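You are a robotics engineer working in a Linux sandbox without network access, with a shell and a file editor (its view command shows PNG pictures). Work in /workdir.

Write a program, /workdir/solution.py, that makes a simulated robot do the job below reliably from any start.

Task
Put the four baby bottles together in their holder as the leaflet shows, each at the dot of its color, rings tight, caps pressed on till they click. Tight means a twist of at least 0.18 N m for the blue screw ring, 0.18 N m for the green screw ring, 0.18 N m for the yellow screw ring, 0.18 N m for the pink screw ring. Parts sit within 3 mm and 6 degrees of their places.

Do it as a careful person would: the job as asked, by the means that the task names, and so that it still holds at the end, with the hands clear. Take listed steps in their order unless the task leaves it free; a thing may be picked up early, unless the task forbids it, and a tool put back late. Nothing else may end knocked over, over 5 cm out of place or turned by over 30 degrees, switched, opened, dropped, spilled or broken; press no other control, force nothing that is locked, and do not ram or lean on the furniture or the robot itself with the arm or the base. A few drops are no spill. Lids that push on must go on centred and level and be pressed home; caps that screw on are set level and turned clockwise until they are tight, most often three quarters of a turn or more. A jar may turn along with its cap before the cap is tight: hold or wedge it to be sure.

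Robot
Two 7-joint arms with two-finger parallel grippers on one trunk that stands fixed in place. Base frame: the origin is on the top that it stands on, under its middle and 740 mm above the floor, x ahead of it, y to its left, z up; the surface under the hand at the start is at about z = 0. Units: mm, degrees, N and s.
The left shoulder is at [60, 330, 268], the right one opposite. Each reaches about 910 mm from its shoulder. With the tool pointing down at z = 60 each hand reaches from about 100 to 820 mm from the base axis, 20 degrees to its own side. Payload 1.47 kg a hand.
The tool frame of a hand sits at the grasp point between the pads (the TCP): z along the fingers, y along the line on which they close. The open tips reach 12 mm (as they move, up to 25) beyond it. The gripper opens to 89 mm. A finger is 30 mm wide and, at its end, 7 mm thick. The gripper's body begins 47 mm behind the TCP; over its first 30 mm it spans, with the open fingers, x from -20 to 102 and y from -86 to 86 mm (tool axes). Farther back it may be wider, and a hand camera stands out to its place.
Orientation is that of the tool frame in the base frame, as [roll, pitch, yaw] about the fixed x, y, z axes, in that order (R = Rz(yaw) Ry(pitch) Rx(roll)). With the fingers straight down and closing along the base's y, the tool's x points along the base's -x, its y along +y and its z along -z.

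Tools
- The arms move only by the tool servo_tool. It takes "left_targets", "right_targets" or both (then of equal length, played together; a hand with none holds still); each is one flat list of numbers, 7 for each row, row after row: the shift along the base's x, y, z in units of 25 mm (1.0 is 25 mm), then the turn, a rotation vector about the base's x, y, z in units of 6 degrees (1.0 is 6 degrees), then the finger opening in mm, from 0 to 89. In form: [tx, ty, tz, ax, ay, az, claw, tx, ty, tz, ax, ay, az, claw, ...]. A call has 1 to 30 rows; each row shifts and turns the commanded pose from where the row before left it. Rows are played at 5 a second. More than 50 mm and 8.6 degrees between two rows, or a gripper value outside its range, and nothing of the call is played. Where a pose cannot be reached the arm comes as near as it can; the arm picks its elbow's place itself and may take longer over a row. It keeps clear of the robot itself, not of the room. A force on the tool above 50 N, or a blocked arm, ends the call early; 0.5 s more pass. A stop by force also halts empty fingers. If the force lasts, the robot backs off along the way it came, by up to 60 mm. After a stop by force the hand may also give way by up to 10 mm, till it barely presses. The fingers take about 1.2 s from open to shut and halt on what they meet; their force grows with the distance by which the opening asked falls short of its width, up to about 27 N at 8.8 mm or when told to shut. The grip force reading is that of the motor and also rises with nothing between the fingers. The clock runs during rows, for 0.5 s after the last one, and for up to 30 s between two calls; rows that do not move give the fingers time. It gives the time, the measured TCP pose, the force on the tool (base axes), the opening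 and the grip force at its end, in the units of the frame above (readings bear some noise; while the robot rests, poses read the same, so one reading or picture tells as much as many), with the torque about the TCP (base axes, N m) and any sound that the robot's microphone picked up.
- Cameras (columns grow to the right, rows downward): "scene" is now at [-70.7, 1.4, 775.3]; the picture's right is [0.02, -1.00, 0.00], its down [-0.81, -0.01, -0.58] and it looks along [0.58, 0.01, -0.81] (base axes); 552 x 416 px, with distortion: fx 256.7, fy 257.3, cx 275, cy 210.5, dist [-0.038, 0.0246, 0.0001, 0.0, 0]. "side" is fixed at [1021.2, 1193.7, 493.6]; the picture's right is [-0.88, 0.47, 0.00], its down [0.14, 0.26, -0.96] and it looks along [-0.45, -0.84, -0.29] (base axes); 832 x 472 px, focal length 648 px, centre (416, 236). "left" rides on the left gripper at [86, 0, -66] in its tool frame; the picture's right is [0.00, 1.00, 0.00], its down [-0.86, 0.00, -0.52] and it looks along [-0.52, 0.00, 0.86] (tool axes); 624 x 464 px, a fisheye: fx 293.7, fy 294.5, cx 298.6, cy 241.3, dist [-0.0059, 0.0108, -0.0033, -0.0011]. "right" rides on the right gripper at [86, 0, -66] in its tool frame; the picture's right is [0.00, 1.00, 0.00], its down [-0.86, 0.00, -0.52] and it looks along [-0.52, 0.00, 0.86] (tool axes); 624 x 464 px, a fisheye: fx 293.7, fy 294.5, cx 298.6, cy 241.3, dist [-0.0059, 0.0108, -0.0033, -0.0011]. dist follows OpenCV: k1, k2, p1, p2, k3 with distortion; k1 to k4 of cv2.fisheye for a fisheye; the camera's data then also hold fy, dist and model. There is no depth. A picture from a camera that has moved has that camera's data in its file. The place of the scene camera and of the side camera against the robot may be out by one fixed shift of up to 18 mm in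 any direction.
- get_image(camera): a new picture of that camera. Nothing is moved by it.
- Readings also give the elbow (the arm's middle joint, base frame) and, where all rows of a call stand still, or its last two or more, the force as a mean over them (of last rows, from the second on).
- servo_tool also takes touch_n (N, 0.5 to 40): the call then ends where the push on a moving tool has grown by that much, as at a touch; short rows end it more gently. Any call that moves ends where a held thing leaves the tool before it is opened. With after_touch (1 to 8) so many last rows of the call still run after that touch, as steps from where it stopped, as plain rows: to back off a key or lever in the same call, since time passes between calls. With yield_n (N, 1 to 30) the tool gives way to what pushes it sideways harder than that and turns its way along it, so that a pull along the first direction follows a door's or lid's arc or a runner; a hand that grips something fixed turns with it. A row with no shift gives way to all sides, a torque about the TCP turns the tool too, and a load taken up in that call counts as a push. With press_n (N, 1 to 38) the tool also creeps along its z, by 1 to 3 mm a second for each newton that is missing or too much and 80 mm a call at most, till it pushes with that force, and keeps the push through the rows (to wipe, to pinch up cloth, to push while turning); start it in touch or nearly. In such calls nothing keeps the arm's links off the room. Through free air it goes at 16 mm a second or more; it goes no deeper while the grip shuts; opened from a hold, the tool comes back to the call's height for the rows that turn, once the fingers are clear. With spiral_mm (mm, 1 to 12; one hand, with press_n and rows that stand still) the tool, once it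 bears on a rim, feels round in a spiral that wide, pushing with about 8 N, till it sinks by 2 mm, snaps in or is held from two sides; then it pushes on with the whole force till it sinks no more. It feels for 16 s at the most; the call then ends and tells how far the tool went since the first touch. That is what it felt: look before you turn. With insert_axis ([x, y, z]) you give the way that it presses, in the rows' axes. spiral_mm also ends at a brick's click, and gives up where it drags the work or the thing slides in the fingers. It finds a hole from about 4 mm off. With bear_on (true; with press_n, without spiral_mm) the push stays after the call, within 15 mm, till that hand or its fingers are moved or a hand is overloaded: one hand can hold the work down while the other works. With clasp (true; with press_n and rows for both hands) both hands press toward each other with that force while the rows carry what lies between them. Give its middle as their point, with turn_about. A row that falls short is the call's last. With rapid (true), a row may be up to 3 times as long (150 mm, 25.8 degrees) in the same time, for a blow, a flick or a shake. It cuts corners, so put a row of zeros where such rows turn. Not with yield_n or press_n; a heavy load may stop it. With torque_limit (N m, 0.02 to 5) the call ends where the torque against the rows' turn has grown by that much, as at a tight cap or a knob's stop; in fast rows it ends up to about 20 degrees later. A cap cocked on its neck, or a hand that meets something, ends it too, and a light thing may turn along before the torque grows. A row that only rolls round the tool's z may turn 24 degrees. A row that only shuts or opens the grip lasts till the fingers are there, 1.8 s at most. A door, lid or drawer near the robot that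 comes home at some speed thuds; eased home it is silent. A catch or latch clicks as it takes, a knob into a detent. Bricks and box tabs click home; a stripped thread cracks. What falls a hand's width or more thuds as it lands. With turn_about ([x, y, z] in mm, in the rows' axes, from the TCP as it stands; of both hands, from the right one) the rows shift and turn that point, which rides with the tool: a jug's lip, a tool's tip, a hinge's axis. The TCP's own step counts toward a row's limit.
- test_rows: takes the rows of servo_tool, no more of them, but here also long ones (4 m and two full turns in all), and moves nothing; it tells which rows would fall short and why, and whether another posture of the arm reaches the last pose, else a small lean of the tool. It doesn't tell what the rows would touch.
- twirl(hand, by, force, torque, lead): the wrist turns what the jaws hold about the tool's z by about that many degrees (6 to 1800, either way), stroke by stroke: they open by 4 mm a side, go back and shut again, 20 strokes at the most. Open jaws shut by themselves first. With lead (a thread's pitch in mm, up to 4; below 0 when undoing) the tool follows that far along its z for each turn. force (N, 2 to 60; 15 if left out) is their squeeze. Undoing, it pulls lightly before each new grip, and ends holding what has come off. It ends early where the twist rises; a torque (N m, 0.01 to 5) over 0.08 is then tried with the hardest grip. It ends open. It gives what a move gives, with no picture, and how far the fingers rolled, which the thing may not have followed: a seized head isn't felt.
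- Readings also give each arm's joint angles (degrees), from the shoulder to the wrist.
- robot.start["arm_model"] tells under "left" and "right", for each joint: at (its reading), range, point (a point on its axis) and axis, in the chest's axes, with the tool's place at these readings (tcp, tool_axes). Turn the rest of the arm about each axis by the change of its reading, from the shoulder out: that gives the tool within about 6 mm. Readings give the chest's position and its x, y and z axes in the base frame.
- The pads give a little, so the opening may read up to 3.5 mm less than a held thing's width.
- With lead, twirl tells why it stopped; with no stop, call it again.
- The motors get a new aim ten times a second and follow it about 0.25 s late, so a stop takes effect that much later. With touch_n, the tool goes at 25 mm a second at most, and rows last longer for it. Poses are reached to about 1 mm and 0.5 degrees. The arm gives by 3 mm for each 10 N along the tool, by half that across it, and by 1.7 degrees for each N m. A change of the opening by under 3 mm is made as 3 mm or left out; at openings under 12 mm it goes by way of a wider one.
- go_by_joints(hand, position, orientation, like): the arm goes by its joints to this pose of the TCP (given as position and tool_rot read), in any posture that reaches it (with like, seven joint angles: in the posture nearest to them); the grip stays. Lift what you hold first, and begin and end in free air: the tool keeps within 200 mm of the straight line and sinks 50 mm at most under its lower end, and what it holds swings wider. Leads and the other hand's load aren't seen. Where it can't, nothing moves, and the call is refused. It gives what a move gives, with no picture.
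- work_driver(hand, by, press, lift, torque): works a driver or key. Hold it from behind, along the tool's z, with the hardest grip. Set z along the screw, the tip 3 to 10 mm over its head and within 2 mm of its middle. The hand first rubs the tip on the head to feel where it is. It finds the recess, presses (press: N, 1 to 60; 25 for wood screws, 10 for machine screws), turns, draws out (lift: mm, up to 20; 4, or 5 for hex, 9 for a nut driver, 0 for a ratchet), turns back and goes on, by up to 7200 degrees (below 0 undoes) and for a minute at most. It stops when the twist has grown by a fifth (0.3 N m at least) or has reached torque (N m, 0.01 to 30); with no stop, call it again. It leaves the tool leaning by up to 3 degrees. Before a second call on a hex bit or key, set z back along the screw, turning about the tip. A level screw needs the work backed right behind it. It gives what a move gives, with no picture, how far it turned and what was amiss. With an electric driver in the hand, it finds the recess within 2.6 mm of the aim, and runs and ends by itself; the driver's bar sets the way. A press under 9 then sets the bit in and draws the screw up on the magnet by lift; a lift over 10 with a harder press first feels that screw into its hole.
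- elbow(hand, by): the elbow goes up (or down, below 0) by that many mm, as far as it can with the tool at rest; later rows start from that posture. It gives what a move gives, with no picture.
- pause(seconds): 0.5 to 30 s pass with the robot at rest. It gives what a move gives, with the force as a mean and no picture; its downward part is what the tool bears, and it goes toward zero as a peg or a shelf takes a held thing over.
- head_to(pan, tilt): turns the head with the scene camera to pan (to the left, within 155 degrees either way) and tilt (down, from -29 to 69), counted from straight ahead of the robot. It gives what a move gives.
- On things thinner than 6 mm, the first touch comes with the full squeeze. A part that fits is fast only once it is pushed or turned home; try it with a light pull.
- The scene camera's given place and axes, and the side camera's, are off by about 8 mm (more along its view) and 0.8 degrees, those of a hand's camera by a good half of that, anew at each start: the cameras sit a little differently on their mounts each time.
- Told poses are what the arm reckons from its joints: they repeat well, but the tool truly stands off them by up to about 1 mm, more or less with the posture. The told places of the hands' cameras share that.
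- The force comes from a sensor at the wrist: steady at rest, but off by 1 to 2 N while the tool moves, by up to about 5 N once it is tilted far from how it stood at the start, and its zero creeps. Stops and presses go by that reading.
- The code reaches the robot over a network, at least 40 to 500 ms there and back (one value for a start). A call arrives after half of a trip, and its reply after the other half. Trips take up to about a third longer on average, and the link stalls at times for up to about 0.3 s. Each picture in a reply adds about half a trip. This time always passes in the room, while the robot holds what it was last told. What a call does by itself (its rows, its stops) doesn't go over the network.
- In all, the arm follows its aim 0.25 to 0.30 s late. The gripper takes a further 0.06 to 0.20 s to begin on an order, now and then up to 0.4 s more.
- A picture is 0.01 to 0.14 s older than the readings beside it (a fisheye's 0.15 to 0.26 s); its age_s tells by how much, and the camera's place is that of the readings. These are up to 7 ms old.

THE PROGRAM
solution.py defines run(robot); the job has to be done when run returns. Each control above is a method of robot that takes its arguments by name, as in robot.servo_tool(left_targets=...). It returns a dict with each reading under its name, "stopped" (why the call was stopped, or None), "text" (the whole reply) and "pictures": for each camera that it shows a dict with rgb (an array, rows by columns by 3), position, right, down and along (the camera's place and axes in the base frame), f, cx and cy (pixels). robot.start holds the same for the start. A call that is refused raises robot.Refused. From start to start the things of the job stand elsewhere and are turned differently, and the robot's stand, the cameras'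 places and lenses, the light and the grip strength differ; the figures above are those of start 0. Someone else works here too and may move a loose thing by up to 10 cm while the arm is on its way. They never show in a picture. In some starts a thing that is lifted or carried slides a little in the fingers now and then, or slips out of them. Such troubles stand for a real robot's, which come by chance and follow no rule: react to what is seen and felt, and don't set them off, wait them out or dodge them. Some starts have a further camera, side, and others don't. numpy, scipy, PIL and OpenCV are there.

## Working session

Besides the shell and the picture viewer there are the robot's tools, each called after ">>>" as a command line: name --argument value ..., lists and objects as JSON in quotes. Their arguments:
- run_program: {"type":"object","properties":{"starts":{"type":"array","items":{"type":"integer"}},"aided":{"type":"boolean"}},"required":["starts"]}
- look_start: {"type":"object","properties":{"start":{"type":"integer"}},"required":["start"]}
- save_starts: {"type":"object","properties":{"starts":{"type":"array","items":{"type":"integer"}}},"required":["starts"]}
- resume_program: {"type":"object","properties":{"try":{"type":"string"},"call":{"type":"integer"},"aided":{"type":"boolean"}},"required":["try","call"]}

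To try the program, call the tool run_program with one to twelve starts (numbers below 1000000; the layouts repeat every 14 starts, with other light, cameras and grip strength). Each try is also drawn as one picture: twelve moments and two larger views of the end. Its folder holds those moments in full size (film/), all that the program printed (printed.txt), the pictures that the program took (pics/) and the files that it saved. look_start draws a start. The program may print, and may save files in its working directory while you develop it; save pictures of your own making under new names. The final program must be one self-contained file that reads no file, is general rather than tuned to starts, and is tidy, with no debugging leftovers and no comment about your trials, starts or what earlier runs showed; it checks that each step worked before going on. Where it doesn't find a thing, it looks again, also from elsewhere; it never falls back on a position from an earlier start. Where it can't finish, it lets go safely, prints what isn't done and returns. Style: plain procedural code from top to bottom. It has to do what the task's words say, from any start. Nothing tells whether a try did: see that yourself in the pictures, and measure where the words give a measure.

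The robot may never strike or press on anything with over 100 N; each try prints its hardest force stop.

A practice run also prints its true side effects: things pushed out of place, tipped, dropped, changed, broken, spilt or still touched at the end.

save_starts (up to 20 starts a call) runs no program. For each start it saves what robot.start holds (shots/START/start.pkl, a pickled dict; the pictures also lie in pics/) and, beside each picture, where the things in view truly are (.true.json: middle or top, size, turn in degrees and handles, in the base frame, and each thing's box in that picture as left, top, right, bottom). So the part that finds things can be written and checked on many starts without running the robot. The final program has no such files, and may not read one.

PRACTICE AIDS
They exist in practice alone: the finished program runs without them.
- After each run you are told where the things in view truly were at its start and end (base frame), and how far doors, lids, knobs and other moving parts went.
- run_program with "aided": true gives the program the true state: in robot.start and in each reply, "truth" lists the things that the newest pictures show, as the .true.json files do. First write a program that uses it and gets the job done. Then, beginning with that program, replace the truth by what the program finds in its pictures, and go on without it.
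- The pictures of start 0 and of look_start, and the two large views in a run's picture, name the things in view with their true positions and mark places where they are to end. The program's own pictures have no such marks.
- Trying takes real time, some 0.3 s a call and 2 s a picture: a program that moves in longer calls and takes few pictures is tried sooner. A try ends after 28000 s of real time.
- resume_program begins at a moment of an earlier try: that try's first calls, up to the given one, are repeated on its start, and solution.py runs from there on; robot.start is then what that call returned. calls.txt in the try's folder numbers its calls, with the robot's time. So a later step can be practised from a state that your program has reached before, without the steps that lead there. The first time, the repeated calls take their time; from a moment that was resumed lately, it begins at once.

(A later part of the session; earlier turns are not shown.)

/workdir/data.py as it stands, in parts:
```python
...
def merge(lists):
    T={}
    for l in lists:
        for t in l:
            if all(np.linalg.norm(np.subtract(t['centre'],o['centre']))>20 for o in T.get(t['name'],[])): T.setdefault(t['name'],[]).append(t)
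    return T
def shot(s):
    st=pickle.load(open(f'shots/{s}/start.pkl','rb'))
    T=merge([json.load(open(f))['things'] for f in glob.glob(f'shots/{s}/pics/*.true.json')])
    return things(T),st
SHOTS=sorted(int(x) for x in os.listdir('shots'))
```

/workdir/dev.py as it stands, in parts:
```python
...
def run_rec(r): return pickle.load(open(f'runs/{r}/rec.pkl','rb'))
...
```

```bash
cd /workdir; cat dev.py; cat vr.py; cat ed.py; ls runs/033_start145; tail -5 runs/033_start145/calls.txt | cut -c1-300; tail -20 runs/033_start145/log.txt | cut -c1-200
```

```text
from data import *
for f in ('head','motion','vision','job'): exec(open(f'src/{f}.py').read())
np.set_printoptions(precision=2,suppress=True,linewidth=200)
def rec(path):
    T,r=pickle.load(open(path,'rb')); return things(T),r
def calib(pics,verbose=True):
    vs=[develop(p,np.zeros(6)) for p in pics]; ob=[dots(v) for v in vs]
    P=np.array([np.median([d[1] for o in ob for d in o[c]],0) for c in COLOURS])
    obs=[(v,i,d[0]) for v,o in zip(vs,ob) for i,c in enumerate(COLOURS) for d in o[c] if np.linalg.norm(d[1]-P[i])<15]
    def row(p): return at(p[6:8],DOT_Z)+np.outer(DOT_PITCH*np.array([1.5,.5,-.5,-1.5]),at(heading(p[8]),0))
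    def res(p): return np.r_[np.concatenate([project(mounted(v,p[:6]),row(p)[i])-px for v,i,px in obs]),p[:6]*0.15/np.array([4,4,4,.5,.5,.5])]
    r=least_squares(res,np.r_[np.zeros(6),P.mean(0)[:2],bearing(P[0]-P[3])])
    if verbose: print('cal',r.x,len(obs),'rms',r.fun[:-6].std().round(2))
    return r.x[:6],r.x[6:]
def overlay(v,kind,p,lean=np.eye(3),size=360,draw=True):
    pts,_=outlines(v,kind,p[None],lean,48); px=project(v,pts[0]); c=(px.max(0)+px.min(0))/2; s=size/(np.ptp(px,axis=0).max()*1.25)
    M=np.array([[s,0,size/2-s*c[0]],[0,s,size/2-s*c[1]]]); im=cv2.warpAffine(v['told']['rgb'],M,(size,size),flags=cv2.INTER_CUBIC)
    im=np.clip(im*(235./max(60,np.percentile(im,99))),0,255).astype(np.uint8)[...,::-1].copy()
    if draw:
        for q in px: cv2.circle(im,tuple(np.round((M@[*q,1])*8).astype(int).tolist()),8,(0,0,255),-1,cv2.LINE_AA,3)
    return im
def montage(ims,cols,out='a'):
    while len(ims)%cols: ims.append(np.zeros_like(ims[0]))
    cv2.imwrite(f'v/{out}.png',np.vstack([np.hstack(ims[i:i+cols]) for i in range(0,len(ims),cols)]))
def run_rec(r): return pickle.load(open(f'runs/{r}/rec.pkl','rb'))
def view_of(x): return develop(x[3],np.zeros(6) if x[5] is None else x[5])
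def fit3(v,kind,p):
    p=fit_height(v,kind,p,p[2]+np.arange(-8,9,2.))[0]
    r=minimize(lambda q:-match(v,kind,q[None])[0],p,method='Nelder-Mead',options={'initial_simplex':p+np.vstack([np.zeros(3),np.eye(3)*.7]),'xatol':.02,'fatol':1e-4})
    return r.x,-r.fun
SKIN['well']=(30,22)
import sys,pickle,cv2,numpy as np
# vr.py out scale cols run idx...
out,sc,cols=sys.argv[1],float(sys.argv[2]),int(sys.argv[3])
rec=pickle.load(open(sys.argv[4]+'/rec.pkl','rb'))
ims=[]
for i in map(int,sys.argv[5:]):
    im=np.ascontiguousarray(rec[i][3]['rgb'][...,::-1]); cv2.putText(im,f'{i} {rec[i][1]} {rec[i][2]}',(5,20),0,0.6,(0,0,255),2)
    ims.append(cv2.resize(im,None,fx=sc,fy=sc,interpolation=cv2.INTER_CUBIC if sc>1 else cv2.INTER_AREA))
while len(ims)%cols: ims.append(np.zeros_like(ims[0]))
cv2.imwrite('v/'+out+'.png',np.vstack([np.hstack(ims[i:i+cols]) for i in range(0,len(ims),cols)]))
def sub(f,*pairs):
    s=open(f).read()
    for a,b in pairs:
        assert s.count(a)==1,(f,a,s.count(a))
        s=s.replace(a,b)
    open(f,'w').write(s)
def cut(f,a,b,new):
    s=open(f).read(); i=s.index(a); j=s.index(b,i) if b else len(s); open(f,'w').write(s[:i]+new+s[j:])
calls.txt
film
film.png
log.txt
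pics
printed.txt
solution.py
289 942.2 s servo_tool
290 942.5 s get_image
291 954.4 s servo_tool
292 958.2 s servo_tool
293 958.4 s get_image
744    look 84 right [249.0,-58.3,174.9] q [20.0,-28.0,34.0,148.0,18.0,57.0,-40.0]
753   look 85 left [300.0,90.0,319.7] q [39.0,-27.0,4.0,128.0,2.0,80.0,43.0]
766   look 86 right [579.7,-330.2,320.3] q [-9.0,8.0,10.0,92.0,-1.0,80.0,1.0]
778   look 87 left [513.2,409.6,319.8] q [25.0,-4.0,-33.0,106.0,-2.0,78.0,-8.0]
778   !trouble the bottle was not found
796   look 88 left [455.9,274.6,320.2] q [34.0,-17.0,-22.0,118.0,-6.0,78.0,14.0]
806   >hover (right bottle green [202.8,237.7,10.0] 120.00)
812    look 89 right [212.5,220.2,174.2] q [39.0,28.0,43.0,96.0,-21.0,64.0,-32.0]
818   look 90 right [434.6,-395.7,321.6] q [-14.0,-19.0,3.0,121.0,1.0,78.0,-11.0]
828   look 91 right [501.0,-95.4,320.0] q [4.0,4.0,26.0,97.0,-2.0,79.0,29.0]
844   look 92 left [493.6,79.5,320.7] q [42.0,4.0,-12.0,97.0,1.0,79.0,30.0]
859   look 93 right [300.5,-89.8,319.6] q [-0.0,-34.0,34.0,127.0,18.0,83.0,26.0]
874   look 94 left [300.7,89.8,320.0] q [41.0,-27.0,3.0,127.0,1.0,80.0,44.0]
888   look 95 right [580.1,-329.8,320.0] q [-10.0,8.0,11.0,92.0,-2.0,80.0,1.0]
901   look 96 left [513.4,409.8,320.3] q [29.0,-5.0,-37.0,106.0,-3.0,78.0,-8.0]
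901   !trouble the bottle was not found
918   look 97 left [455.6,274.7,319.5] q [37.0,-17.0,-24.0,118.0,-8.0,78.0,15.0]
930   look 98 right [434.3,-396.4,319.9] q [-16.0,-19.0,5.0,121.0,2.0,78.0,-12.0]
942   look 99 right [501.5,-95.2,320.2] q [2.0,5.0,28.0,97.0,-2.0,79.0,30.0]
958   look 100 left [493.7,80.0,320.3] q [44.0,4.0,-15.0,97.0,1.0,79.0,29.0]
```

```bash
cd /workdir; cat runs/033_start175/log.txt | cut -c1-400; cat runs/033_start175/calls.txt | cut -c1-200; ls runs/033_start175/pics runs/033_start175/film; cat data.py | head -30; head -40 runs/033_start159/log.txt | cut -c1-180
```

```text
6   .swing [435.0,-456.8,314.2] [179.6,0.0,-12.4] F [0.1,0.1,0.1] Mz -0.01 g 88.80 0.10 stopped in row 25 (right hand): the arm was blocked (forearm on something outside) the right forearm leant on something, up to 25 N
6   !swing the right hand did not get to [ 417. -460.  320.]: stopped in row 25 (right hand): the arm was blocked (forearm on something outside); the commanded pose is now the measured one
6  mounts
1 6.4 s servo_tool
runs/033_start175/film:
00_0s.png
01_0s.png
02_0s.png
03_6s.png
04_6s.png
05_6s.png
06_6s.png
07_6s.png
08_6s.png
09_6s.png
10_6s.png
11_6s.png

runs/033_start175/pics:
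000_left.json
000_left.png
000_right.json
000_right.png
000_scene.json
000_scene.png
000_side.json
000_side.png
import pickle, json, glob, os, numpy as np, cv2
COL=('pink','yellow','green','blue')
def things(T):
    """name -> list of foot positions, with the unlisted rings and caps filled in from the grid"""
    out={}
    for n,ts in T.items():
        for t in ts:
            c=np.array([*t['centre'][:2],t['foot_top_z'][0]])
            if 'baby bottle' in n: out['bottle',n.split()[0]]=[c]
            elif 'tube' in n: out.setdefault(('tube',None),[]).append(c)
            elif 'nipple' in n: out.setdefault(('nipple',None),[]).append(c)
            elif 'holder' in n: out['holder']=(c,t['yaw'])
            elif n=='blue screw ring':
                for k,dy in zip(('green','pink','blue','yellow'),(-168,-84,0,84)): out['ring',k]=[c+[0,dy,0]]
                for k,dy in zip(('yellow','blue','pink','green'),(-168,-84,0,84)): out['cap',k]=[c+[-86,dy,0]]
    return out
def merge(lists):
    T={}
    for l in lists:
        for t in l:
            if all(np.linalg.norm(np.subtract(t['centre'],o['centre']))>20 for o in T.get(t['name'],[])): T.setdefault(t['name'],[]).append(t)
    return T
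def shot(s):
    st=pickle.load(open(f'shots/{s}/start.pkl','rb'))
    T=merge([json.load(open(f))['things'] for f in glob.glob(f'shots/{s}/pics/*.true.json')])
    return things(T),st
SHOTS=sorted(int(x) for x in os.listdir('shots'))
12  look 0 left [455.8,274.5,318.8] q [16.0,-16.0,-7.0,118.0,-2.0,78.0,10.0]
16  look 1 right [434.2,-395.5,319.6] q [-38.0,-21.0,23.0,121.0,8.0,79.0,-18.0]
16  >calibrate (right)
19   look 2 right [312.5,-269.8,240.2] q [-11.0,-47.0,20.0,151.0,15.0,75.0,-62.0]
24   look 3 right [312.8,-269.4,240.2] q [-43.0,-61.0,40.0,149.0,34.0,87.0,36.0]
27   look 4 right [312.7,-270.0,280.4] q [-28.0,-52.0,28.0,144.0,22.0,85.0,-12.0]
29   look 5 right [312.3,-269.3,149.8] q [-25.0,-48.0,39.0,162.0,32.0,63.0,-13.0]
29  >calibrate (left)
39   look 6 left [236.2,-208.2,241.0] q [55.0,20.0,21.0,91.0,-7.0,71.0,136.0]
43    .swing [238.4,-208.2,239.5] [179.9,0.0,-51.9] F [0.3,0.0,0.2] Mz 0.00 g 88.70 0.10  left hand out of reach, approached as far as the arm can: row 16 (row 16: the arm would me
43   look 7 left [238.4,-208.2,239.5] q [43.0,22.0,35.0,91.0,-13.0,71.0,28.0]
46   look 8 left [236.6,-208.5,280.3] q [49.0,20.0,28.0,86.0,-9.0,77.0,78.0]
48   look 9 left [236.8,-208.5,149.4] q [49.0,25.0,26.0,100.0,-12.0,58.0,80.0]
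48  >mount (bottle blue)
54   look 10 left [456.1,274.2,320.8] q [10.0,-16.0,-2.0,118.0,-0.0,78.0,9.0]
58   look 11 right [434.8,-395.2,320.1] q [-40.0,-22.0,25.0,121.0,9.0,79.0,-18.0]
62   look 12 right [501.3,-95.0,319.6] q [-23.0,7.0,54.0,97.0,-6.0,79.0,32.0]
62   >hover (right bottle blue [227.0,-545.0,10.0] 0.00)
68    look 13 right [206.1,-544.8,174.6] q [-55.0,-41.0,-0.0,161.0,-0.0,60.0,-55.0]
68    <fit_heights ({..} bottle [222.8,-549.7,10.0]) (([222.8,-549.7,10.0] 1.55) ([216.2,-550.7,0.0] 0.90))
71    look 14 right [223.8,-549.5,139.7] q [-54.0,-33.0,1.0,162.0,0.0,51.0,-53.0]
71    <fit ({..} bottle [222.8,-549.7,10.0] 3.00) ([222.8,-549.9,10.0] 1.54)
71    <fit ({..} bottle [216.2,-550.7,0.0] 3.00) ([215.6,-548.3,0.0] 0.78)
71   <hover [222.8,-549.9,10.0]
71   >pick (right bottle [222.8,-549.9,10.0])
74     .sink [222.6,-549.9,80.4] [180.0,0.0,0.2] F [0.1,-0.4,-0.3] Mz -0.01 g 72.10 0.20  
76     .fingers [222.6,-549.9,80.3] [180.0,0.0,0.2] F [0.1,-0.3,-0.1] Mz -0.01 g 53.70 26.60  
78    TRUE pick blue baby bottle [0.3,-0.7,20.4] tilt 0 exp [0.2,0.0,20.3]
78   >set_on (blue)
78     >change_posture (right [-60.0,-15.0,49.0,118.0,-168.0,-72.0,-146.0] 200)
80       TRUE swing blue baby bottle [0.3,-0.2,20.6] tilt 0 exp [0.2,0.0,20.3]
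97      TRUE swing blue baby bottle [1.1,-0.2,20.2] tilt 0 exp [0.2,0.0,20.3]
97     TRUE overlook blue baby bottle [1.1,-0.2,20.2] tilt 0 exp [0.2,0.0,20.3]
97     look 15 right [187.2,-355.3,199.2] q [-33.0,-38.0,12.0,154.0,-172.0,-64.0,-164.0]
97    <fit ({..} well [190.0,-379.2,10.0] 3.00) ([190.0,-379.2,10.0] 1.71)
99    TRUE set_on blue baby bottle [0.8,-0.7,20.8] tilt 0 exp [0.2,0.0,20.3]
101    TRUE set_on blue baby bottle [0.8,-0.1,19.9] tilt 0 exp [0.2,0.0,20.3]
101    >lower (right bottle [189.8,-379.0,80.3])
103      TRUE sink blue baby bottle [0.5,-0.0,20.7] tilt 0 exp [0.2,0.0,20.3]
103      .sink [189.7,-378.6,84.7] [179.7,-0.1,-42.7] F [-0.1,-0.5,-0.4] Mz 0.00 g 53.70 26.60  
```

View /workdir/runs/033_start175/film.png

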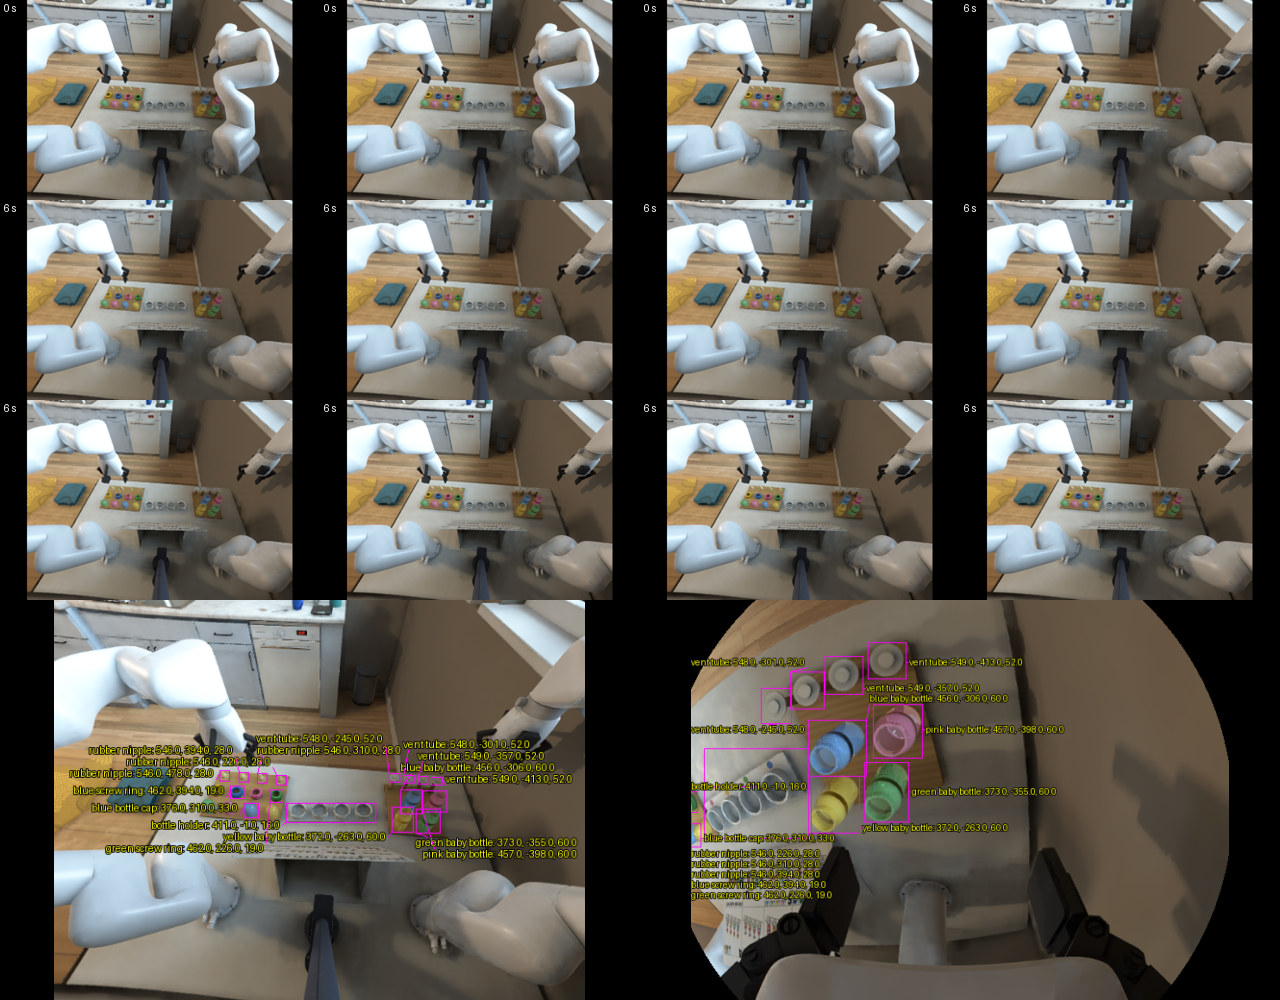

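```bash
cd /workdir; cat > /tmp/a.py <<'E'
from data import *
np.set_printoptions(precision=0,suppress=True,linewidth=200)
for s in SHOTS:
    T,st=shot(s)
    print(s,s%14,'R',np.array(st['right_position']),np.array(st['right_joint angles']),np.array(st['right_elbow']),'L',np.array(st['left_position']),np.array(st['left_joint angles']),np.array(st['left_elbow']), T.get('holder'))
E
./py /tmp/a.py; cat runs/033_start175/pics/000_right.json | head -30; cat kin.py | head -60
```

```text
0 0 R [382. -84. 346.] [  46.  -14.   -8.  112.   -2.   82. -141.] [  50. -351.  565.] L [402. 231. 334.] [  83.  -41.  -46.  121.  -29.   90. -135.] [ 78. 500. 512.] (array([452.,  -4.,   0.]), 97.0)
1 1 R [381. -92. 298.] [  49.  -16.  -11.  121.   -3.   74. -141.] [  48. -359.  564.] L [472. 339. 251.] [  73.  -31.  -63.  124.  -28.   73. -158.] [ 66. 467. 532.] (array([417., -18.,   0.]), 91.0)
2 2 R [ 478. -113.  273.] [  23.   -1.    5.  111.    0.   70. -152.] [ 101. -308.  562.] L [422. 327. 291.] [  53.  -32.  -42.  128.  -22.   78. -159.] [ 14. 450. 536.] (array([404., -15.,   0.]), 83.0)
3 3 R [389. -34. 301.] [  38.   -7.    4.  112.    1.   75. -138.] [  71. -317.  565.] L [367. 282. 346.] [  64.  -44.  -36.  126.  -24.   92. -144.] [ 11. 498. 508.] (array([456.,  -1.,   0.]), 89.0)
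4 4 R [ 429. -174.  266.] [  82.  -25.  -51.  125.  -20.   72. -140.] [  88. -428.  548.] L [367. 137. 331.] [  61.  -25.  -23.  122.  -10.   81. -138.] [ 39. 411. 554.] (array([ 434., -130.,    0.]), 89.0)
5 5 R [  68. -731.  294.] [-80. -15.  -8. 122.  -2.  73.  93.] [  48. -305.  564.] L [456. -78. 288.] [  42.   18.    4.   84.   -1.   78. -133.] [162. 231. 530.] (array([ 198., -252.,    0.]), 90.0)
6 6 R [ 404. -226.  291.] [  77.  -38.  -46.  128.  -27.   81. -138.] [  64. -485.  522.] L [424. 185. 305.] [  39.  -18.  -15.  122.   -5.   76. -154.] [ 37. 366. 563.] (array([ 381., -104.,    0.]), 96.0)
7 7 R [ 666. -330.  217.] [ 38.  38. -54.  81.  31.  76. 162.] [ 249. -238.  479.] L [391. 247. 307.] [  70.  -39.  -41.  128.  -25.   84. -141.] [ 41. 487. 520.] (array([411.,  -1.,   0.]), 96.0)
8 8 R [ 449. -112.  262.] [  31.   -6.   -2.  118.   -0.   68. -151.] [  80. -320.  565.] L [382. 260. 350.] [  59.  -36.  -33.  123.  -19.   89. -148.] [ 14. 463. 530.] (array([438., -16.,   0.]), 78.0)
9 9 R [ 374. -115.  317.] [  48.  -20.  -11.  122.   -4.   78. -142.] [  34. -374.  561.] L [416. 202. 302.] [  38.  -20.  -16.  124.   -6.   75. -155.] [ 26. 375. 560.] (array([ 384., -108.,    0.]), 91.0)
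10 10 R [382. -88. 318.] [  45.  -15.   -7.  118.   -2.   77. -141.] [  46. -353.  565.] L [398. 236. 328.] [  83.  -43.  -46.  123.  -29.   90. -135.] [ 75. 505. 508.] (array([430.,  -5.,   0.]), 90.0)
11 11 R [ 354. -170.  332.] [  62.  -32.  -25.  126.  -13.   83. -138.] [  25. -441.  542.] L [436. 155. 270.] [  40.  -12.  -13.  122.   -3.   70. -152.] [ 59. 347. 565.] (array([ 395., -101.,    0.]), 85.0)
12 12 R [ 448. -117.  279.] [  37.   -7.   -8.  116.   -1.   71. -150.] [  77. -326.  565.] L [391. 247. 319.] [  35.  -28.  -17.  128.   -8.   80. -158.] [ -9. 397. 550.] (array([367., -18.,   0.]), 98.0)
13 13 R [455. -86. 266.] [  26.   -2.    6.  113.    0.   69. -148.] [  94. -308.  563.] L [394. 244. 325.] [  82.  -45.  -46.  124.  -30.   90. -134.] [ 72. 514. 502.] (array([403., -16.,   0.]), 78.0)
14 0 R [455. -85. 244.] [  26.   -1.    6.  116.    0.   66. -148.] [  98. -306.  562.] L [388. 252. 287.] [  80.  -47.  -47.  131.  -33.   86. -134.] [ 64. 525. 493.] (array([452.,  -4.,   0.]), 97.0)
15 1 R [379. -98. 323.] [  49.  -17.  -11.  118.   -3.   78. -141.] [  44. -364.  563.] L [352. 301. 333.] [  68.  -53.  -38.  130.  -29.   96. -140.] [ 13. 535. 479.] (array([417., -18.,   0.]), 91.0)
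18 4 R [ 358. -158.  335.] [  59.  -29.  -22.  124.  -11.   83. -139.] [  27. -425.  548.] L [426. 179. 273.] [  39.  -16.  -15.  126.   -4.   70. -154.] [ 43. 361. 564.] (array([ 434., -130.,    0.]), 89.0)
19 5 R [  68. -731.  262.] [-89. -14.  -0. 126.  -0.  68.  91.] [  59. -308.  565.] L [386. -65. 290.] [  46.    6.    5.   99.   -1.   74. -129.] [116. 266. 553.] (array([ 198., -252.,    0.]), 90.0)
21 7 R [ 666. -329.  216.] [ -33.   35.   47.   82.  -26.   74. -165.] [ 246. -407.  488.] L [357. 295. 350.] [  48.  -41.  -27.  127.  -18.   90. -153.] [-26. 464. 520.] (array([411.,  -1.,   0.]), 96.0)
26 12 R [460. -52. 348.] [  31.    2.    4.   95.   -0.   83. -145.] [ 111. -295.  559.] L [362. 288. 350.] [  65.  -46.  -36.  126.  -25.   94. -144.] [ 10. 507. 502.] (array([367., -18.,   0.]), 98.0)
33 5 R [  68. -730.  246.] [-87. -14.  -2. 128.  -0.  65.  92.] [  57. -311.  565.] L [387. -60. 315.] [  45.    6.    5.   96.   -0.   78. -130.] [114. 269. 554.] (array([ 198., -252.,    0.]), 90.0)
47 5 R [  68. -730.  348.] [-88. -15.  -1. 113.  -0.  82.  91.] [  58. -305.  565.] L [390. -41. 336.] [  43.    3.    6.   95.   -0.   82. -131.] [108. 279. 557.] (array([ 198., -252.,    0.]), 90.0)
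61 5 R [ 331. -461.  350.] [-51. -37.  17. 128.  10.  88. 143.] [ -12. -215.  533.] L [385. -71. 318.] [  48.    7.    3.   93.   -0.   79. -129.] [118. 261. 552.] (array([ 198., -252.,    0.]), 90.0)
100 2 R [ 452. -103.  272.] [  30.   -5.   -0.  115.   -0.   70. -150.] [  84. -316.  564.] L [351. 302. 350.] [  52.  -44.  -30.  128.  -20.   92. -151.] [-25. 482. 510.] (array([404., -15.,   0.]), 83.0)
1001 7 R [ 434. -330.  244.] [-40. -24.  36. 133.  15.  68. 167.] [  19. -255.  553.] L [426. 322. 245.] [  73.  -44.  -56.  132.  -36.   79. -146.] [ 47. 518. 499.] (array([411.,  -1.,   0.]), 96.0)
20005 13 R [387. -65. 298.] [  37.  -12.    2.  118.    0.   74. -141.] [  54. -333.  566.] L [400. 233. 304.] [  82.  -42.  -48.  126.  -30.   86. -135.] [ 74. 504. 509.] (array([403., -16.,   0.]), 78.0)
{"position": [578.5, -329.8, 282.4], "right": [0.0001, 1.0, 0.0002], "down": [0.8561, -0.0002, 0.517], "along": [0.517, 0.0001, -0.8561], "f": 293.7, "cx": 298.6, "cy": 241.3, "fy": 294.5, "dist": [-0.0059, 0.0108, -0.0033, -0.0011], "model": "fisheye", "age_s": 0.17}import pickle,numpy as np
from scipy.spatial.transform import Rotation as R
from scipy.optimize import least_squares
np.set_printoptions(precision=0,suppress=True,linewidth=200)
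S=pickle.load(open('shots/5/start.pkl','rb')); AM=S['arm_model']
def fk(hand,q):
    m=AM[hand]; T=np.eye(4); pts=[]
    for a,p,ax,x in zip(m['at'],m['point'],m['axis'],q):
        p=np.array(p); pts.append((T@[*p,1])[:3]+[0,0,268]); r=R.from_rotvec(np.radians(x-a)*np.array(ax)/np.linalg.norm(ax)).as_matrix()
        M=np.eye(4); M[:3,:3]=r; M[:3,3]=p-r@p; T=T@M
    return (T@[*m['tcp'],1])[:3]+[0,0,268], T[:3,:3]@np.array(m['tool_axes']).T, np.array(pts)
def up(y): return R.from_euler('z',y,degrees=True).as_matrix()@np.diag([1.,-1,-1])
def ik(hand,p,yaw,q0,fix):
    def res(q):
        a,b,_=fk(hand,q); return np.r_[a-p,200*R.from_matrix(b@up(yaw).T).as_rotvec(),q[fix[0]]-fix[1]]
    r=least_squares(res,q0); return r.x,np.abs(r.fun).max()
if __name__=='__main__':
  for r,z in ((145,80),(145,135),(145,200),(121,42),(190,80),(250,135),(350,200),(350,300),(500,34),(500,200)):
    p=np.array([60+r,-330,z])
    q,e=ik('right',p,0,np.array([0,-30,0,30,0,60,0.]),(4,0)); print(r,z,'normal ',q,round(e,1),'elbow',fk('right',q)[2][3]-[60,-330,0])
    for j5 in (160,130):
        q,e=ik('right',p,60,np.array([10,-10,-10,50,j5,-60,90.]),(4,j5)); print('      flipped',q,round(e,1),'elbow',fk('right',q)[2][3]-[60,-330,0])
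```

>>> save_starts --starts '[175,159]'

```text
shots/175: start.pkl, pics/000_scene.true.json, pics/000_right.true.json, pics/000_left.true.json, pics/000_side.true.json
shots/159: start.pkl, pics/000_scene.true.json, pics/000_right.true.json, pics/000_left.true.json, pics/000_side.true.json
```

```bash
cd /workdir; ./py /tmp/a.py | grep -E '^(175|159) '; python3 vr.py a 0.6 3 runs/033_start159 0 1 11 12 13 14; grep -n 'look' runs/033_start159/log.txt | sed -n 15,45p | cut -c1-150; grep -n '>hover' runs/033_start159/log.txt | head -20
```

```text
159 5 R [  68. -731.  258.] [-88. -14.  -0. 127.  -0.  68.  91.] [  59. -309.  565.] L [457. -72. 220.] [  38.   19.    9.   94.   -3.   67. -133.] [169. 235. 529.] (array([ 198., -252.,    0.]), 90.0)
175 7 R [ 665. -330.  216.] [ 38.  38. -54.  81.  31.  76. 162.] [ 249. -239.  479.] L [365. 284. 310.] [  54.  -42.  -32.  133.  -21.   85. -149.] [-13. 479. 516.] (array([411.,  -1.,   0.]), 96.0)
21:71    look 14 right [223.8,-549.5,139.7] q [-54.0,-33.0,1.0,162.0,0.0,51.0,-53.0]
33:97     TRUE overlook blue baby bottle [1.1,-0.2,20.2] tilt 0 exp [0.2,0.0,20.3]
34:97     look 15 right [187.2,-355.3,199.2] q [-33.0,-38.0,12.0,154.0,-172.0,-64.0,-164.0]
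46:109     look 16 right [185.5,-363.2,199.6] q [-32.0,-38.0,10.0,154.0,-174.0,-63.0,-162.0]
53:120    look 17 right [197.8,-639.9,174.8] q [-8.0,-36.0,-53.0,146.0,-32.0,63.0,-38.0]
55:123    look 18 right [217.4,-641.6,140.3] q [-4.0,-30.0,-58.0,147.0,-31.0,54.0,-38.0]
65:135     TRUE overlook pink baby bottle [0.6,0.3,20.4] tilt 1 exp [0.2,-0.0,20.6]
66:135     look 19 right [161.5,-124.7,199.4] q [40.0,-54.0,20.0,161.0,17.0,72.0,47.0]
78:147     look 20 right [161.4,-123.7,200.6] q [40.0,-54.0,21.0,160.0,17.0,73.0,47.0]
84:151    look 21 right [188.4,239.9,173.8] q [45.0,30.0,40.0,93.0,-21.0,65.0,91.0]
85:161   look 22 left [456.7,274.4,320.4] q [11.0,-15.0,-3.0,117.0,-1.0,78.0,8.0]
86:166   look 23 right [434.3,-395.2,320.0] q [-14.0,-19.0,4.0,121.0,1.0,78.0,-11.0]
87:170   look 24 right [501.1,-95.8,319.8] q [3.0,4.0,26.0,97.0,-2.0,79.0,30.0]
88:178   look 25 left [492.8,80.4,319.6] q [22.0,4.0,9.0,97.0,-1.0,79.0,31.0]
89:187   look 26 right [300.5,-90.3,320.0] q [1.0,-34.0,33.0,127.0,18.0,83.0,27.0]
91:196    look 27 left [231.8,-37.7,175.1] q [31.0,-10.0,33.0,135.0,7.0,53.0,59.0]
92:199   look 28 left [300.5,89.9,320.0] q [27.0,-28.0,14.0,128.0,6.0,80.0,38.0]
93:206   look 29 right [579.8,-330.0,320.8] q [-8.0,8.0,8.0,92.0,-1.0,80.0,1.0]
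94:212   look 30 left [513.4,408.9,320.0] q [10.0,-4.0,-19.0,106.0,-1.0,78.0,-9.0]
96:217   look 31 left [455.6,274.7,319.6] q [17.0,-16.0,-8.0,118.0,-2.0,78.0,10.0]
98:227    look 32 right [184.6,232.3,175.1] q [44.0,29.0,41.0,95.0,-20.0,64.0,91.0]
99:233   look 33 right [434.5,-395.8,319.8] q [-15.0,-19.0,4.0,121.0,1.0,78.0,-11.0]
100:238   look 34 right [501.5,-95.0,319.7] q [3.0,4.0,26.0,97.0,-2.0,79.0,30.0]
101:248   look 35 left [493.1,79.9,321.0] q [29.0,4.0,1.0,97.0,-0.0,79.0,30.0]
102:257   look 36 right [299.5,-89.6,319.6] q [0.0,-34.0,34.0,127.0,18.0,83.0,27.0]
104:267    look 37 left [233.4,-39.2,174.2] q [38.0,-9.0,26.0,135.0,5.0,53.0,61.0]
105:270   look 38 left [300.3,89.7,320.1] q [34.0,-28.0,8.0,128.0,4.0,79.0,41.0]
107:274    look 39 left [233.1,1.6,174.8] q [39.0,-16.0,23.0,142.0,8.0,54.0,57.0]
108:281   look 40 right [579.5,-330.1,320.4] q [-8.0,8.0,9.0,92.0,-2.0,80.0,1.0]
109:288   look 41 left [513.4,409.8,320.2] q [15.0,-4.0,-24.0,106.0,-2.0,78.0,-8.0]
111:295   look 42 left [455.6,274.7,319.3] q [25.0,-16.0,-15.0,118.0,-4.0,78.0,12.0]
18:62   >hover (right bottle blue [227.0,-545.0,10.0] 0.00)
51:109   >hover (right bottle pink [218.4,-640.4,10.0] 0.00)
83:147   >hover (right bottle green [208.4,239.4,10.0] 0.00)
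90:192   >hover (left bottle green [252.8,-38.1,10.0] 0.00)
97:221   >hover (right bottle green [204.9,232.1,10.0] 0.00)
103:263   >hover (left bottle green [253.4,-39.6,10.0] 0.00)
106:270   >hover (left bottle green [252.9,1.6,10.0] 0.00)
112:300   >hover (right bottle green [205.5,232.3,10.0] 40.00)
118:345   >hover (left bottle green [253.2,-39.6,10.0] 40.00)
121:352   >hover (left bottle green [253.3,1.8,10.0] 40.00)
127:387   >hover (right bottle green [204.9,231.4,10.0] 40.00)
133:435   >hover (left bottle green [253.5,-39.8,10.0] 40.00)
140:477   >hover (right bottle green [204.0,232.4,10.0] 80.00)
146:530   >hover (left bottle green [253.5,-39.4,10.0] 80.00)
149:537   >hover (left bottle green [253.7,1.6,10.0] 80.00)
155:581   >hover (right bottle green [204.7,232.1,10.0] 80.00)
161:636   >hover (left bottle green [253.5,-39.7,10.0] 80.00)
164:643   >hover (left bottle green [253.5,1.6,10.0] 80.00)
175:746   >hover (left bottle green [252.7,-37.7,10.0] 120.00)
182:810   >hover (right bottle green [205.3,231.9,10.0] 120.00)
```

View /workdir/v/a.png

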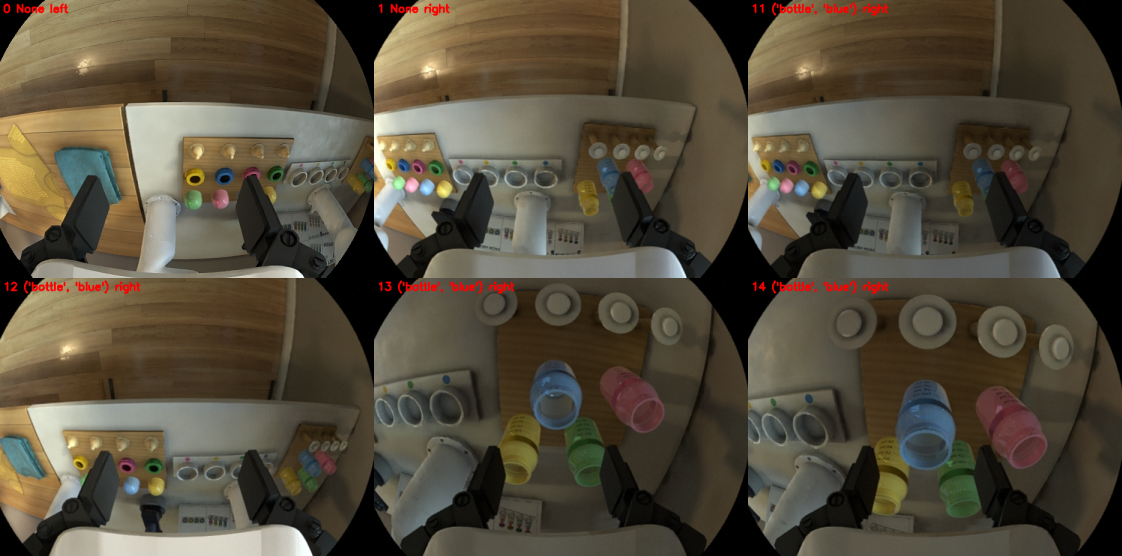

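```bash
cd /workdir; for r in runs/0[23]*; do case $r in *031*) continue;; esac; [ -f $r/log.txt ] || continue; awk -v r=$r '/>mount/{j=$3" "$4} /left the tool/ && !/\.fingers/ && !/\.mount/{print r,$1,j,$2,$3,$(NF-7),$(NF-6)} /slipped out/ && /trouble/{print r,$1,j,"SLIP"} /thud/{print r,$1,"thud"}' $r/log.txt; done | cut -c6-; ls runs | wc -l
```

```text
022_start3 525 (ring blue .ease [443.5,-127.5,148.1] (left hand):
022_start3 629 (ring green .ease [443.4,-42.8,148.1] (left hand):
024_start102 1117 (cap yellow .pick [374.2,125.0,141.6] (left hand):
024_start104 364 thud
024_start104 406 thud
027_start140 201 (bottle blue) .swing [431.1,-133.9,199.7] the held
027_start140 201 thud
027_start140 201 (bottle blue) !set_on the the commanded
027_start140 201 (bottle blue) !trouble the the commanded
027_start140 635 (nipple green) .pick [543.1,311.0,120.4] (left hand):
027_start140 635 (nipple green) SLIP
027_start142 519 (nipple yellow) .pick [543.3,478.0,84.4] (left hand):
027_start142 519 (nipple yellow) SLIP
027_start147 308 (bottle green) .set_on [399.2,-47.5,105.1] (right hand):
027_start147 310 thud
027_start147 311 thud
027_start147 936 (bottle yellow) .swing [370.9,-263.5,199.1] the held
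027_start147 936 thud
027_start147 936 (bottle yellow) !put_back the the commanded
027_start147 936 (bottle yellow) !trouble the the commanded
030_start142 145 (bottle green) .pick [373.7,-356.1,165.2] (right hand):
030_start142 145 (bottle green) SLIP
030_start142 165 (bottle green) .set_on [393.6,-56.9,200.9] the held
030_start142 165 thud
030_start142 1069 (nipple blue) .swing [538.6,184.3,201.7] thing left
030_start142 1069 thud
030_start142 1069 (nipple blue) !put_back the the commanded
030_start142 1069 (nipple blue) !trouble the the commanded
030_start142 1084 thud
030_start150 263 (bottle yellow) .sink [367.9,-259.8,130.0] (right hand):
033_start170 318 (tube yellow) SLIP
033_start170 322 thud
033_start172 386 (tube yellow) SLIP
033_start172 389 thud
033_start176 428 (nipple pink) .pick [544.3,307.6,174.0] (left hand):
033_start176 436 (nipple pink) SLIP
033_start176 458 (nipple green) SLIP
64
```

```bash
cd /workdir; grep -h OFF runs/033*/log.txt | awk '{print $3,$4}' | sed 's/[][]//g; s/,/ /g' | awk '$4<60{n[$1]++; x[$1]+=$2; y[$1]+=$3; xx[$1]+=$2*$2; yy[$1]+=$3*$3} END{for(k in n) printf "%s n=%d x %.2f±%.2f y %.2f±%.2f\n",k,n[k],x[k]/n[k],sqrt(xx[k]/n[k]-(x[k]/n[k])^2),y[k]/n[k],sqrt(yy[k]/n[k]-(y[k]/n[k])^2)}'; grep -B12 -A12 'slipped out' runs/033_start170/log.txt | cut -c1-170 | head -50; cat /tmp/drop.py
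```

```text
cap n=38 x 1.05±1.14 y -0.11±1.10
ring n=40 x -0.09±0.86 y 0.15±1.01
nipple n=74 x 1.17±0.66 y 0.44±1.14
tube n=76 x -0.76±0.80 y -0.30±0.65
302   >hover (right tube yellow [554.5,-411.4,13.0] 0.00)
307    look 41 right [535.3,-411.5,165.1] q [-7.0,6.0,-3.0,120.0,0.0,54.0,-11.0]
307    <fit_heights ({..} tube [552.0,-413.3,13.0]) (([552.0,-413.3,13.0] 1.49))
310    look 42 right [551.1,-413.5,127.9] q [-7.0,12.0,-3.0,119.0,1.0,49.0,-11.0]
310    <fit ({..} tube [552.0,-413.3,13.0] 3.00) ([552.6,-413.1,13.0] 1.27)
310   <hover [552.6,-413.1,13.0]
310   >pick (right tube [552.6,-413.1,13.0])
311     .sink [553.4,-413.8,114.4] [-179.6,0.1,0.3] F [0.3,-0.7,0.5] Mz 0.01 g 34.00 0.10  
313     .sink [552.3,-412.3,111.0] [179.9,0.0,0.8] F [0.2,-0.9,1.0] Mz 0.00 g 34.00 0.00 stopped in row 6 (right hand): the force on the tool changed by as much as was as
315     .fingers [552.4,-413.5,111.9] [179.9,0.0,0.8] F [0.5,-0.7,0.6] Mz 0.00 g 19.90 27.80  
317    TRUE pick vent tube [-0.8,-0.6,60.0] tilt 0 exp [0.3,-0.0,59.9]
317   >set_on (yellow)
318    !set_on the tube slipped out
318   !trouble the tube slipped out
318   >fasten (right tube yellow)
322      .swing [373.6,31.4,199.8] [179.9,0.1,-6.3] F [0.5,-1.0,0.5] Mz 0.00 g 57.60 0.00  heard: thud, thud
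322     look 43 right [373.6,31.4,199.8] q [25.0,4.0,24.0,118.0,-2.0,59.0,57.0]
322    <fit ({..} tube [404.1,28.2,42.7] 3.00) ([406.9,27.0,42.7] 0.58)
322    <fit ({..} bottle [404.1,28.2,10.0] 3.00) ([404.7,28.4,10.0] 1.42)
322   <fasten False
322   >hover (right tube yellow [157.5,-67.4,13.0] 40.00)
326    !hover the right hand did not get to [142. -80. 165.]: out of reach
326   !trouble the right hand did not get to [142. -80. 165.]: out of reach
327   >hover (right tube yellow [157.5,-67.4,13.0] 40.00)
331    !hover the right hand did not get to [142. -80. 165.]: out of reach
331   !trouble the right hand did not get to [142. -80. 165.]: out of reach

_assemble = assemble
def assemble():
    find_holder()
    if state['wells'][:, 0].mean() < 260: return _assemble()
    for hand in HANDS[::-1]: calibrate(hand)
    rng = np.random.default_rng(int(abs(reading('left', 'joint angles').sum()) * 1000))
    for kind in PARTS:
        for number in (3, 0, 2, 1):
            colour = state['order'][number]
            if (kind == 'bottle' and number in (3, 0)) or (kind == 'tube' and number == 3):
                mount(kind, colour); continue
            try:
                state['job'] = kind, colour
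                fetch(kind, colour, 0.0); hand = state['held']['hand']
                p = reading(hand, 'position'); goal = at(well(colour), p[2]); poses = line(hand, goal, step=40.0)
                k = int(rng.integers(0, len(poses))); rows = []
                for i, (q, r) in enumerate(poses[:k + 3]):
                    rows += [*((q - p) / 25.0), 0, 0, 0, PARTS[kind]['shut'] if i < k else PARTS[kind]['wide']]; p = q
                state['held'] = None; state['grip'][hand] = PARTS[kind]['wide']
                state['last'] = state['robot'].servo_tool(**{hand + '_targets': [float(x) for x in rows]})
                if state['last']['stopped']: fingers(hand, PARTS[kind]['wide'])
                state['last'] = state['robot'].pause(seconds=3.0)
                log('DROP', kind, colour, poses[k][0]); CTX.append('drop')
                travel(hand, within(hand, at(poses[k][0] - [20, 0, 0], PARK_Z), 260., 620.), 0.0); look(hand); CTX.pop()
            except Trouble: withdraw()
    CTX.append('end')
    for v in survey(): pass
```

```bash
cd /workdir; grep -c ' look ' runs/033_start159/log.txt; cat > /tmp/a.py <<'E'
from dev import *
for s in (161,162,164,165,166):
    R=run_rec(f'031_start{s}')
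    idx=[i for i,x in enumerate(R) if 'end' in x[0]]
    T=merge([R[i][9] for i in idx])
    print(s,idx,'wells',R[-1][6][[0,3],:2].round(0).tolist())
    for n,ts in T.items():
        for t in ts:
            if t.get('tilt',0)>3 or 1: print('   ',n,np.round(t['centre']),t.get('tilt'),t.get('yaw'))
print(t)
E
./py /tmp/a.py | grep -v -E 'towel|cloth|leaflet' | head -120
```

```text
164
161 [75, 76, 77, 78, 79, 80, 81, 82] wells [[391.0, 126.0], [417.0, -127.0]]
    bottle holder [411.  -1.  16.] 0 96.0
    blue baby bottle [ 417. -128.   60.] 0 98.0
    vent tube [290.  56.  28.] 106 119.0
    vent tube [ 998.  192. -728.] 77 -41.0
    vent tube [ 417. -128.   79.] 0 107.0
    vent tube [ 552. -185.   12.] 77 -173.0
    rubber nipple [416. 293.  21.] 115 -6.0
    rubber nipple [444. 174.  24.] 22 113.0
    rubber nipple [551. 166.  11.] 115 -96.0
    rubber nipple [536. 459.  28.] 0 89.0
    green baby bottle [ 496. -183.   27.] 90 106.0
    yellow baby bottle [ 298. -150.   27.] 90 2.0
    pink baby bottle [391. 125.  60.] 0 95.0
    blue screw ring [497. 160.   9.] 0 -34.0
    blue bottle cap [294. -79.  26.] 114 -55.0
    green screw ring [358. -83.  15.] 164 -111.0
162 [72, 73, 74, 75, 76, 77, 78, 79] wells [[461.0, 110.0], [409.0, -139.0]]
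    bottle holder [439. -16.  16.] 0 78.0
    blue baby bottle [ 405. -140.   60.] 0 80.0
    vent tube [ 505. -248.   22.] 77 65.0
    vent tube [ 579. -191.   12.] 77 90.0
    vent tube [ 405. -141.   79.] 0 80.0
    vent tube [580. 111.  12.] 77 63.0
    rubber nipple [428. -57.  21.] 115 -100.0
    rubber nipple [502. 170.  14.] 132 -83.0
    rubber nipple [528. 314.  28.] 0 99.0
    rubber nipple [417. 378.  21.] 115 -104.0
    green baby bottle [ 354. -390.   37.] 90 163.0
    yellow baby bottle [ 363. -260.   60.] 0 89.0
    pink baby bottle [460. 110.  60.] 0 80.0
    blue screw ring [ 360. -183.   16.] 163 -149.0
    blue bottle cap [309. 155.  23.] 180 -71.0
    green screw ring [461. 232.  19.] 0 86.0
164 [74, 75, 76, 77, 78, 79, 80, 81] wells [[423.0, 123.0], [423.0, -131.0]]
    bottle holder [431.  -5.  16.] 0 90.0
    blue baby bottle [ 424. -133.   60.] 0 88.0
    vent tube [ 543. -414.   52.] 0 70.0
    vent tube [ 462. -203.   39.] 180 -25.0
    vent tube [ 496. -133.   17.] 85 97.0
    vent tube [ 423. -133.   79.] 0 88.0
    rubber nipple [484.  15.  26.] 35 90.0
    rubber nipple [488. 102.  11.] 115 33.0
    rubber nipple [484. 132.  16.] 144 -148.0
    rubber nipple [522. 358.  28.] 0 81.0
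    green baby bottle [316. -30.  27.] 90 6.0
    yellow baby bottle [418. -46.  56.] 95 116.0
    pink baby bottle [423. 121.  60.] 0 89.0
    blue screw ring [456. 171.  19.] 0 88.0
    blue bottle cap [363.  59.  23.] 180 -35.0
    green screw ring [470. 225.  19.] 0 91.0
165 [70, 71, 72, 73, 74, 75, 76, 77] wells [[399.0, 27.0], [376.0, -226.0]]
    bottle holder [ 395. -101.   16.] 0 85.0
    blue baby bottle [ 376. -227.   60.] 0 83.0
    vent tube [ 457. -203.   12.] 77 -173.0
    vent tube [ 463. -305.   17.] 85 154.0
    vent tube [ 536. -210.   39.] 180 -175.0
    vent tube [ 376. -227.   79.] 0 91.0
    rubber nipple [499.  66.  11.] 115 38.0
    rubber nipple [445.  -9.  28.] 0 90.0
    rubber nipple [450. -35.  19.] 93 -120.0
    rubber nipple [546. 378.  28.] 0 90.0
    green baby bottle [ 507. -334.   37.] 89 -155.0
    yellow baby bottle [ 384. -143.   60.] 0 74.0
    pink baby bottle [400.  26.  60.] 0 90.0
    blue screw ring [ 384. -182.  121.] 3 91.0
    blue bottle cap [393. 193.  36.] 128 -76.0
    green screw ring [463. 137.  19.] 0 88.0
166 [82, 83, 84, 85, 86, 87, 88, 89] wells [[343.0, 108.0], [379.0, -144.0]]
    bottle holder [367. -18.  16.] 0 98.0
    blue baby bottle [ 378. -145.   60.] 0 97.0
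    vent tube [403.   8.  17.] 85 98.0
    vent tube [ 293. -158.   12.] 77 -100.0
    vent tube [ 377. -145.   79.] 0 112.0
    vent tube [ 454. -127.   12.] 77 165.0
    rubber nipple [473.   2.  11.] 115 155.0
    rubber nipple [386. 180.  11.] 115 -87.0
    rubber nipple [477.  29.  11.] 115 -24.0
    rubber nipple [508. 368.  21.] 115 135.0
    green baby bottle [284. -48.  27.] 90 2.0
    yellow baby bottle [338. -32.  58.] 100 -133.0
    pink baby bottle [342. 106.  60.] 0 101.0
    blue screw ring [424.  71.  11.] 176 -178.0
    blue bottle cap [ 477. -351.   33.] 0 112.0
    green screw ring [ 572. -179.    9.] 180 35.0
{'name': 'green screw ring', 'centre': [572.0, -179.0, 9.0], 'size': [52.0, 52.0, 18.0], 'yaw': 35.0, 'tilt': 180, 'foot_top_z': [0.0, 19.0]}
```

```bash
cd /workdir; python3 vr.py a 1 2 runs/031_start161 77 78 79 80
```

```text
(no output)
```

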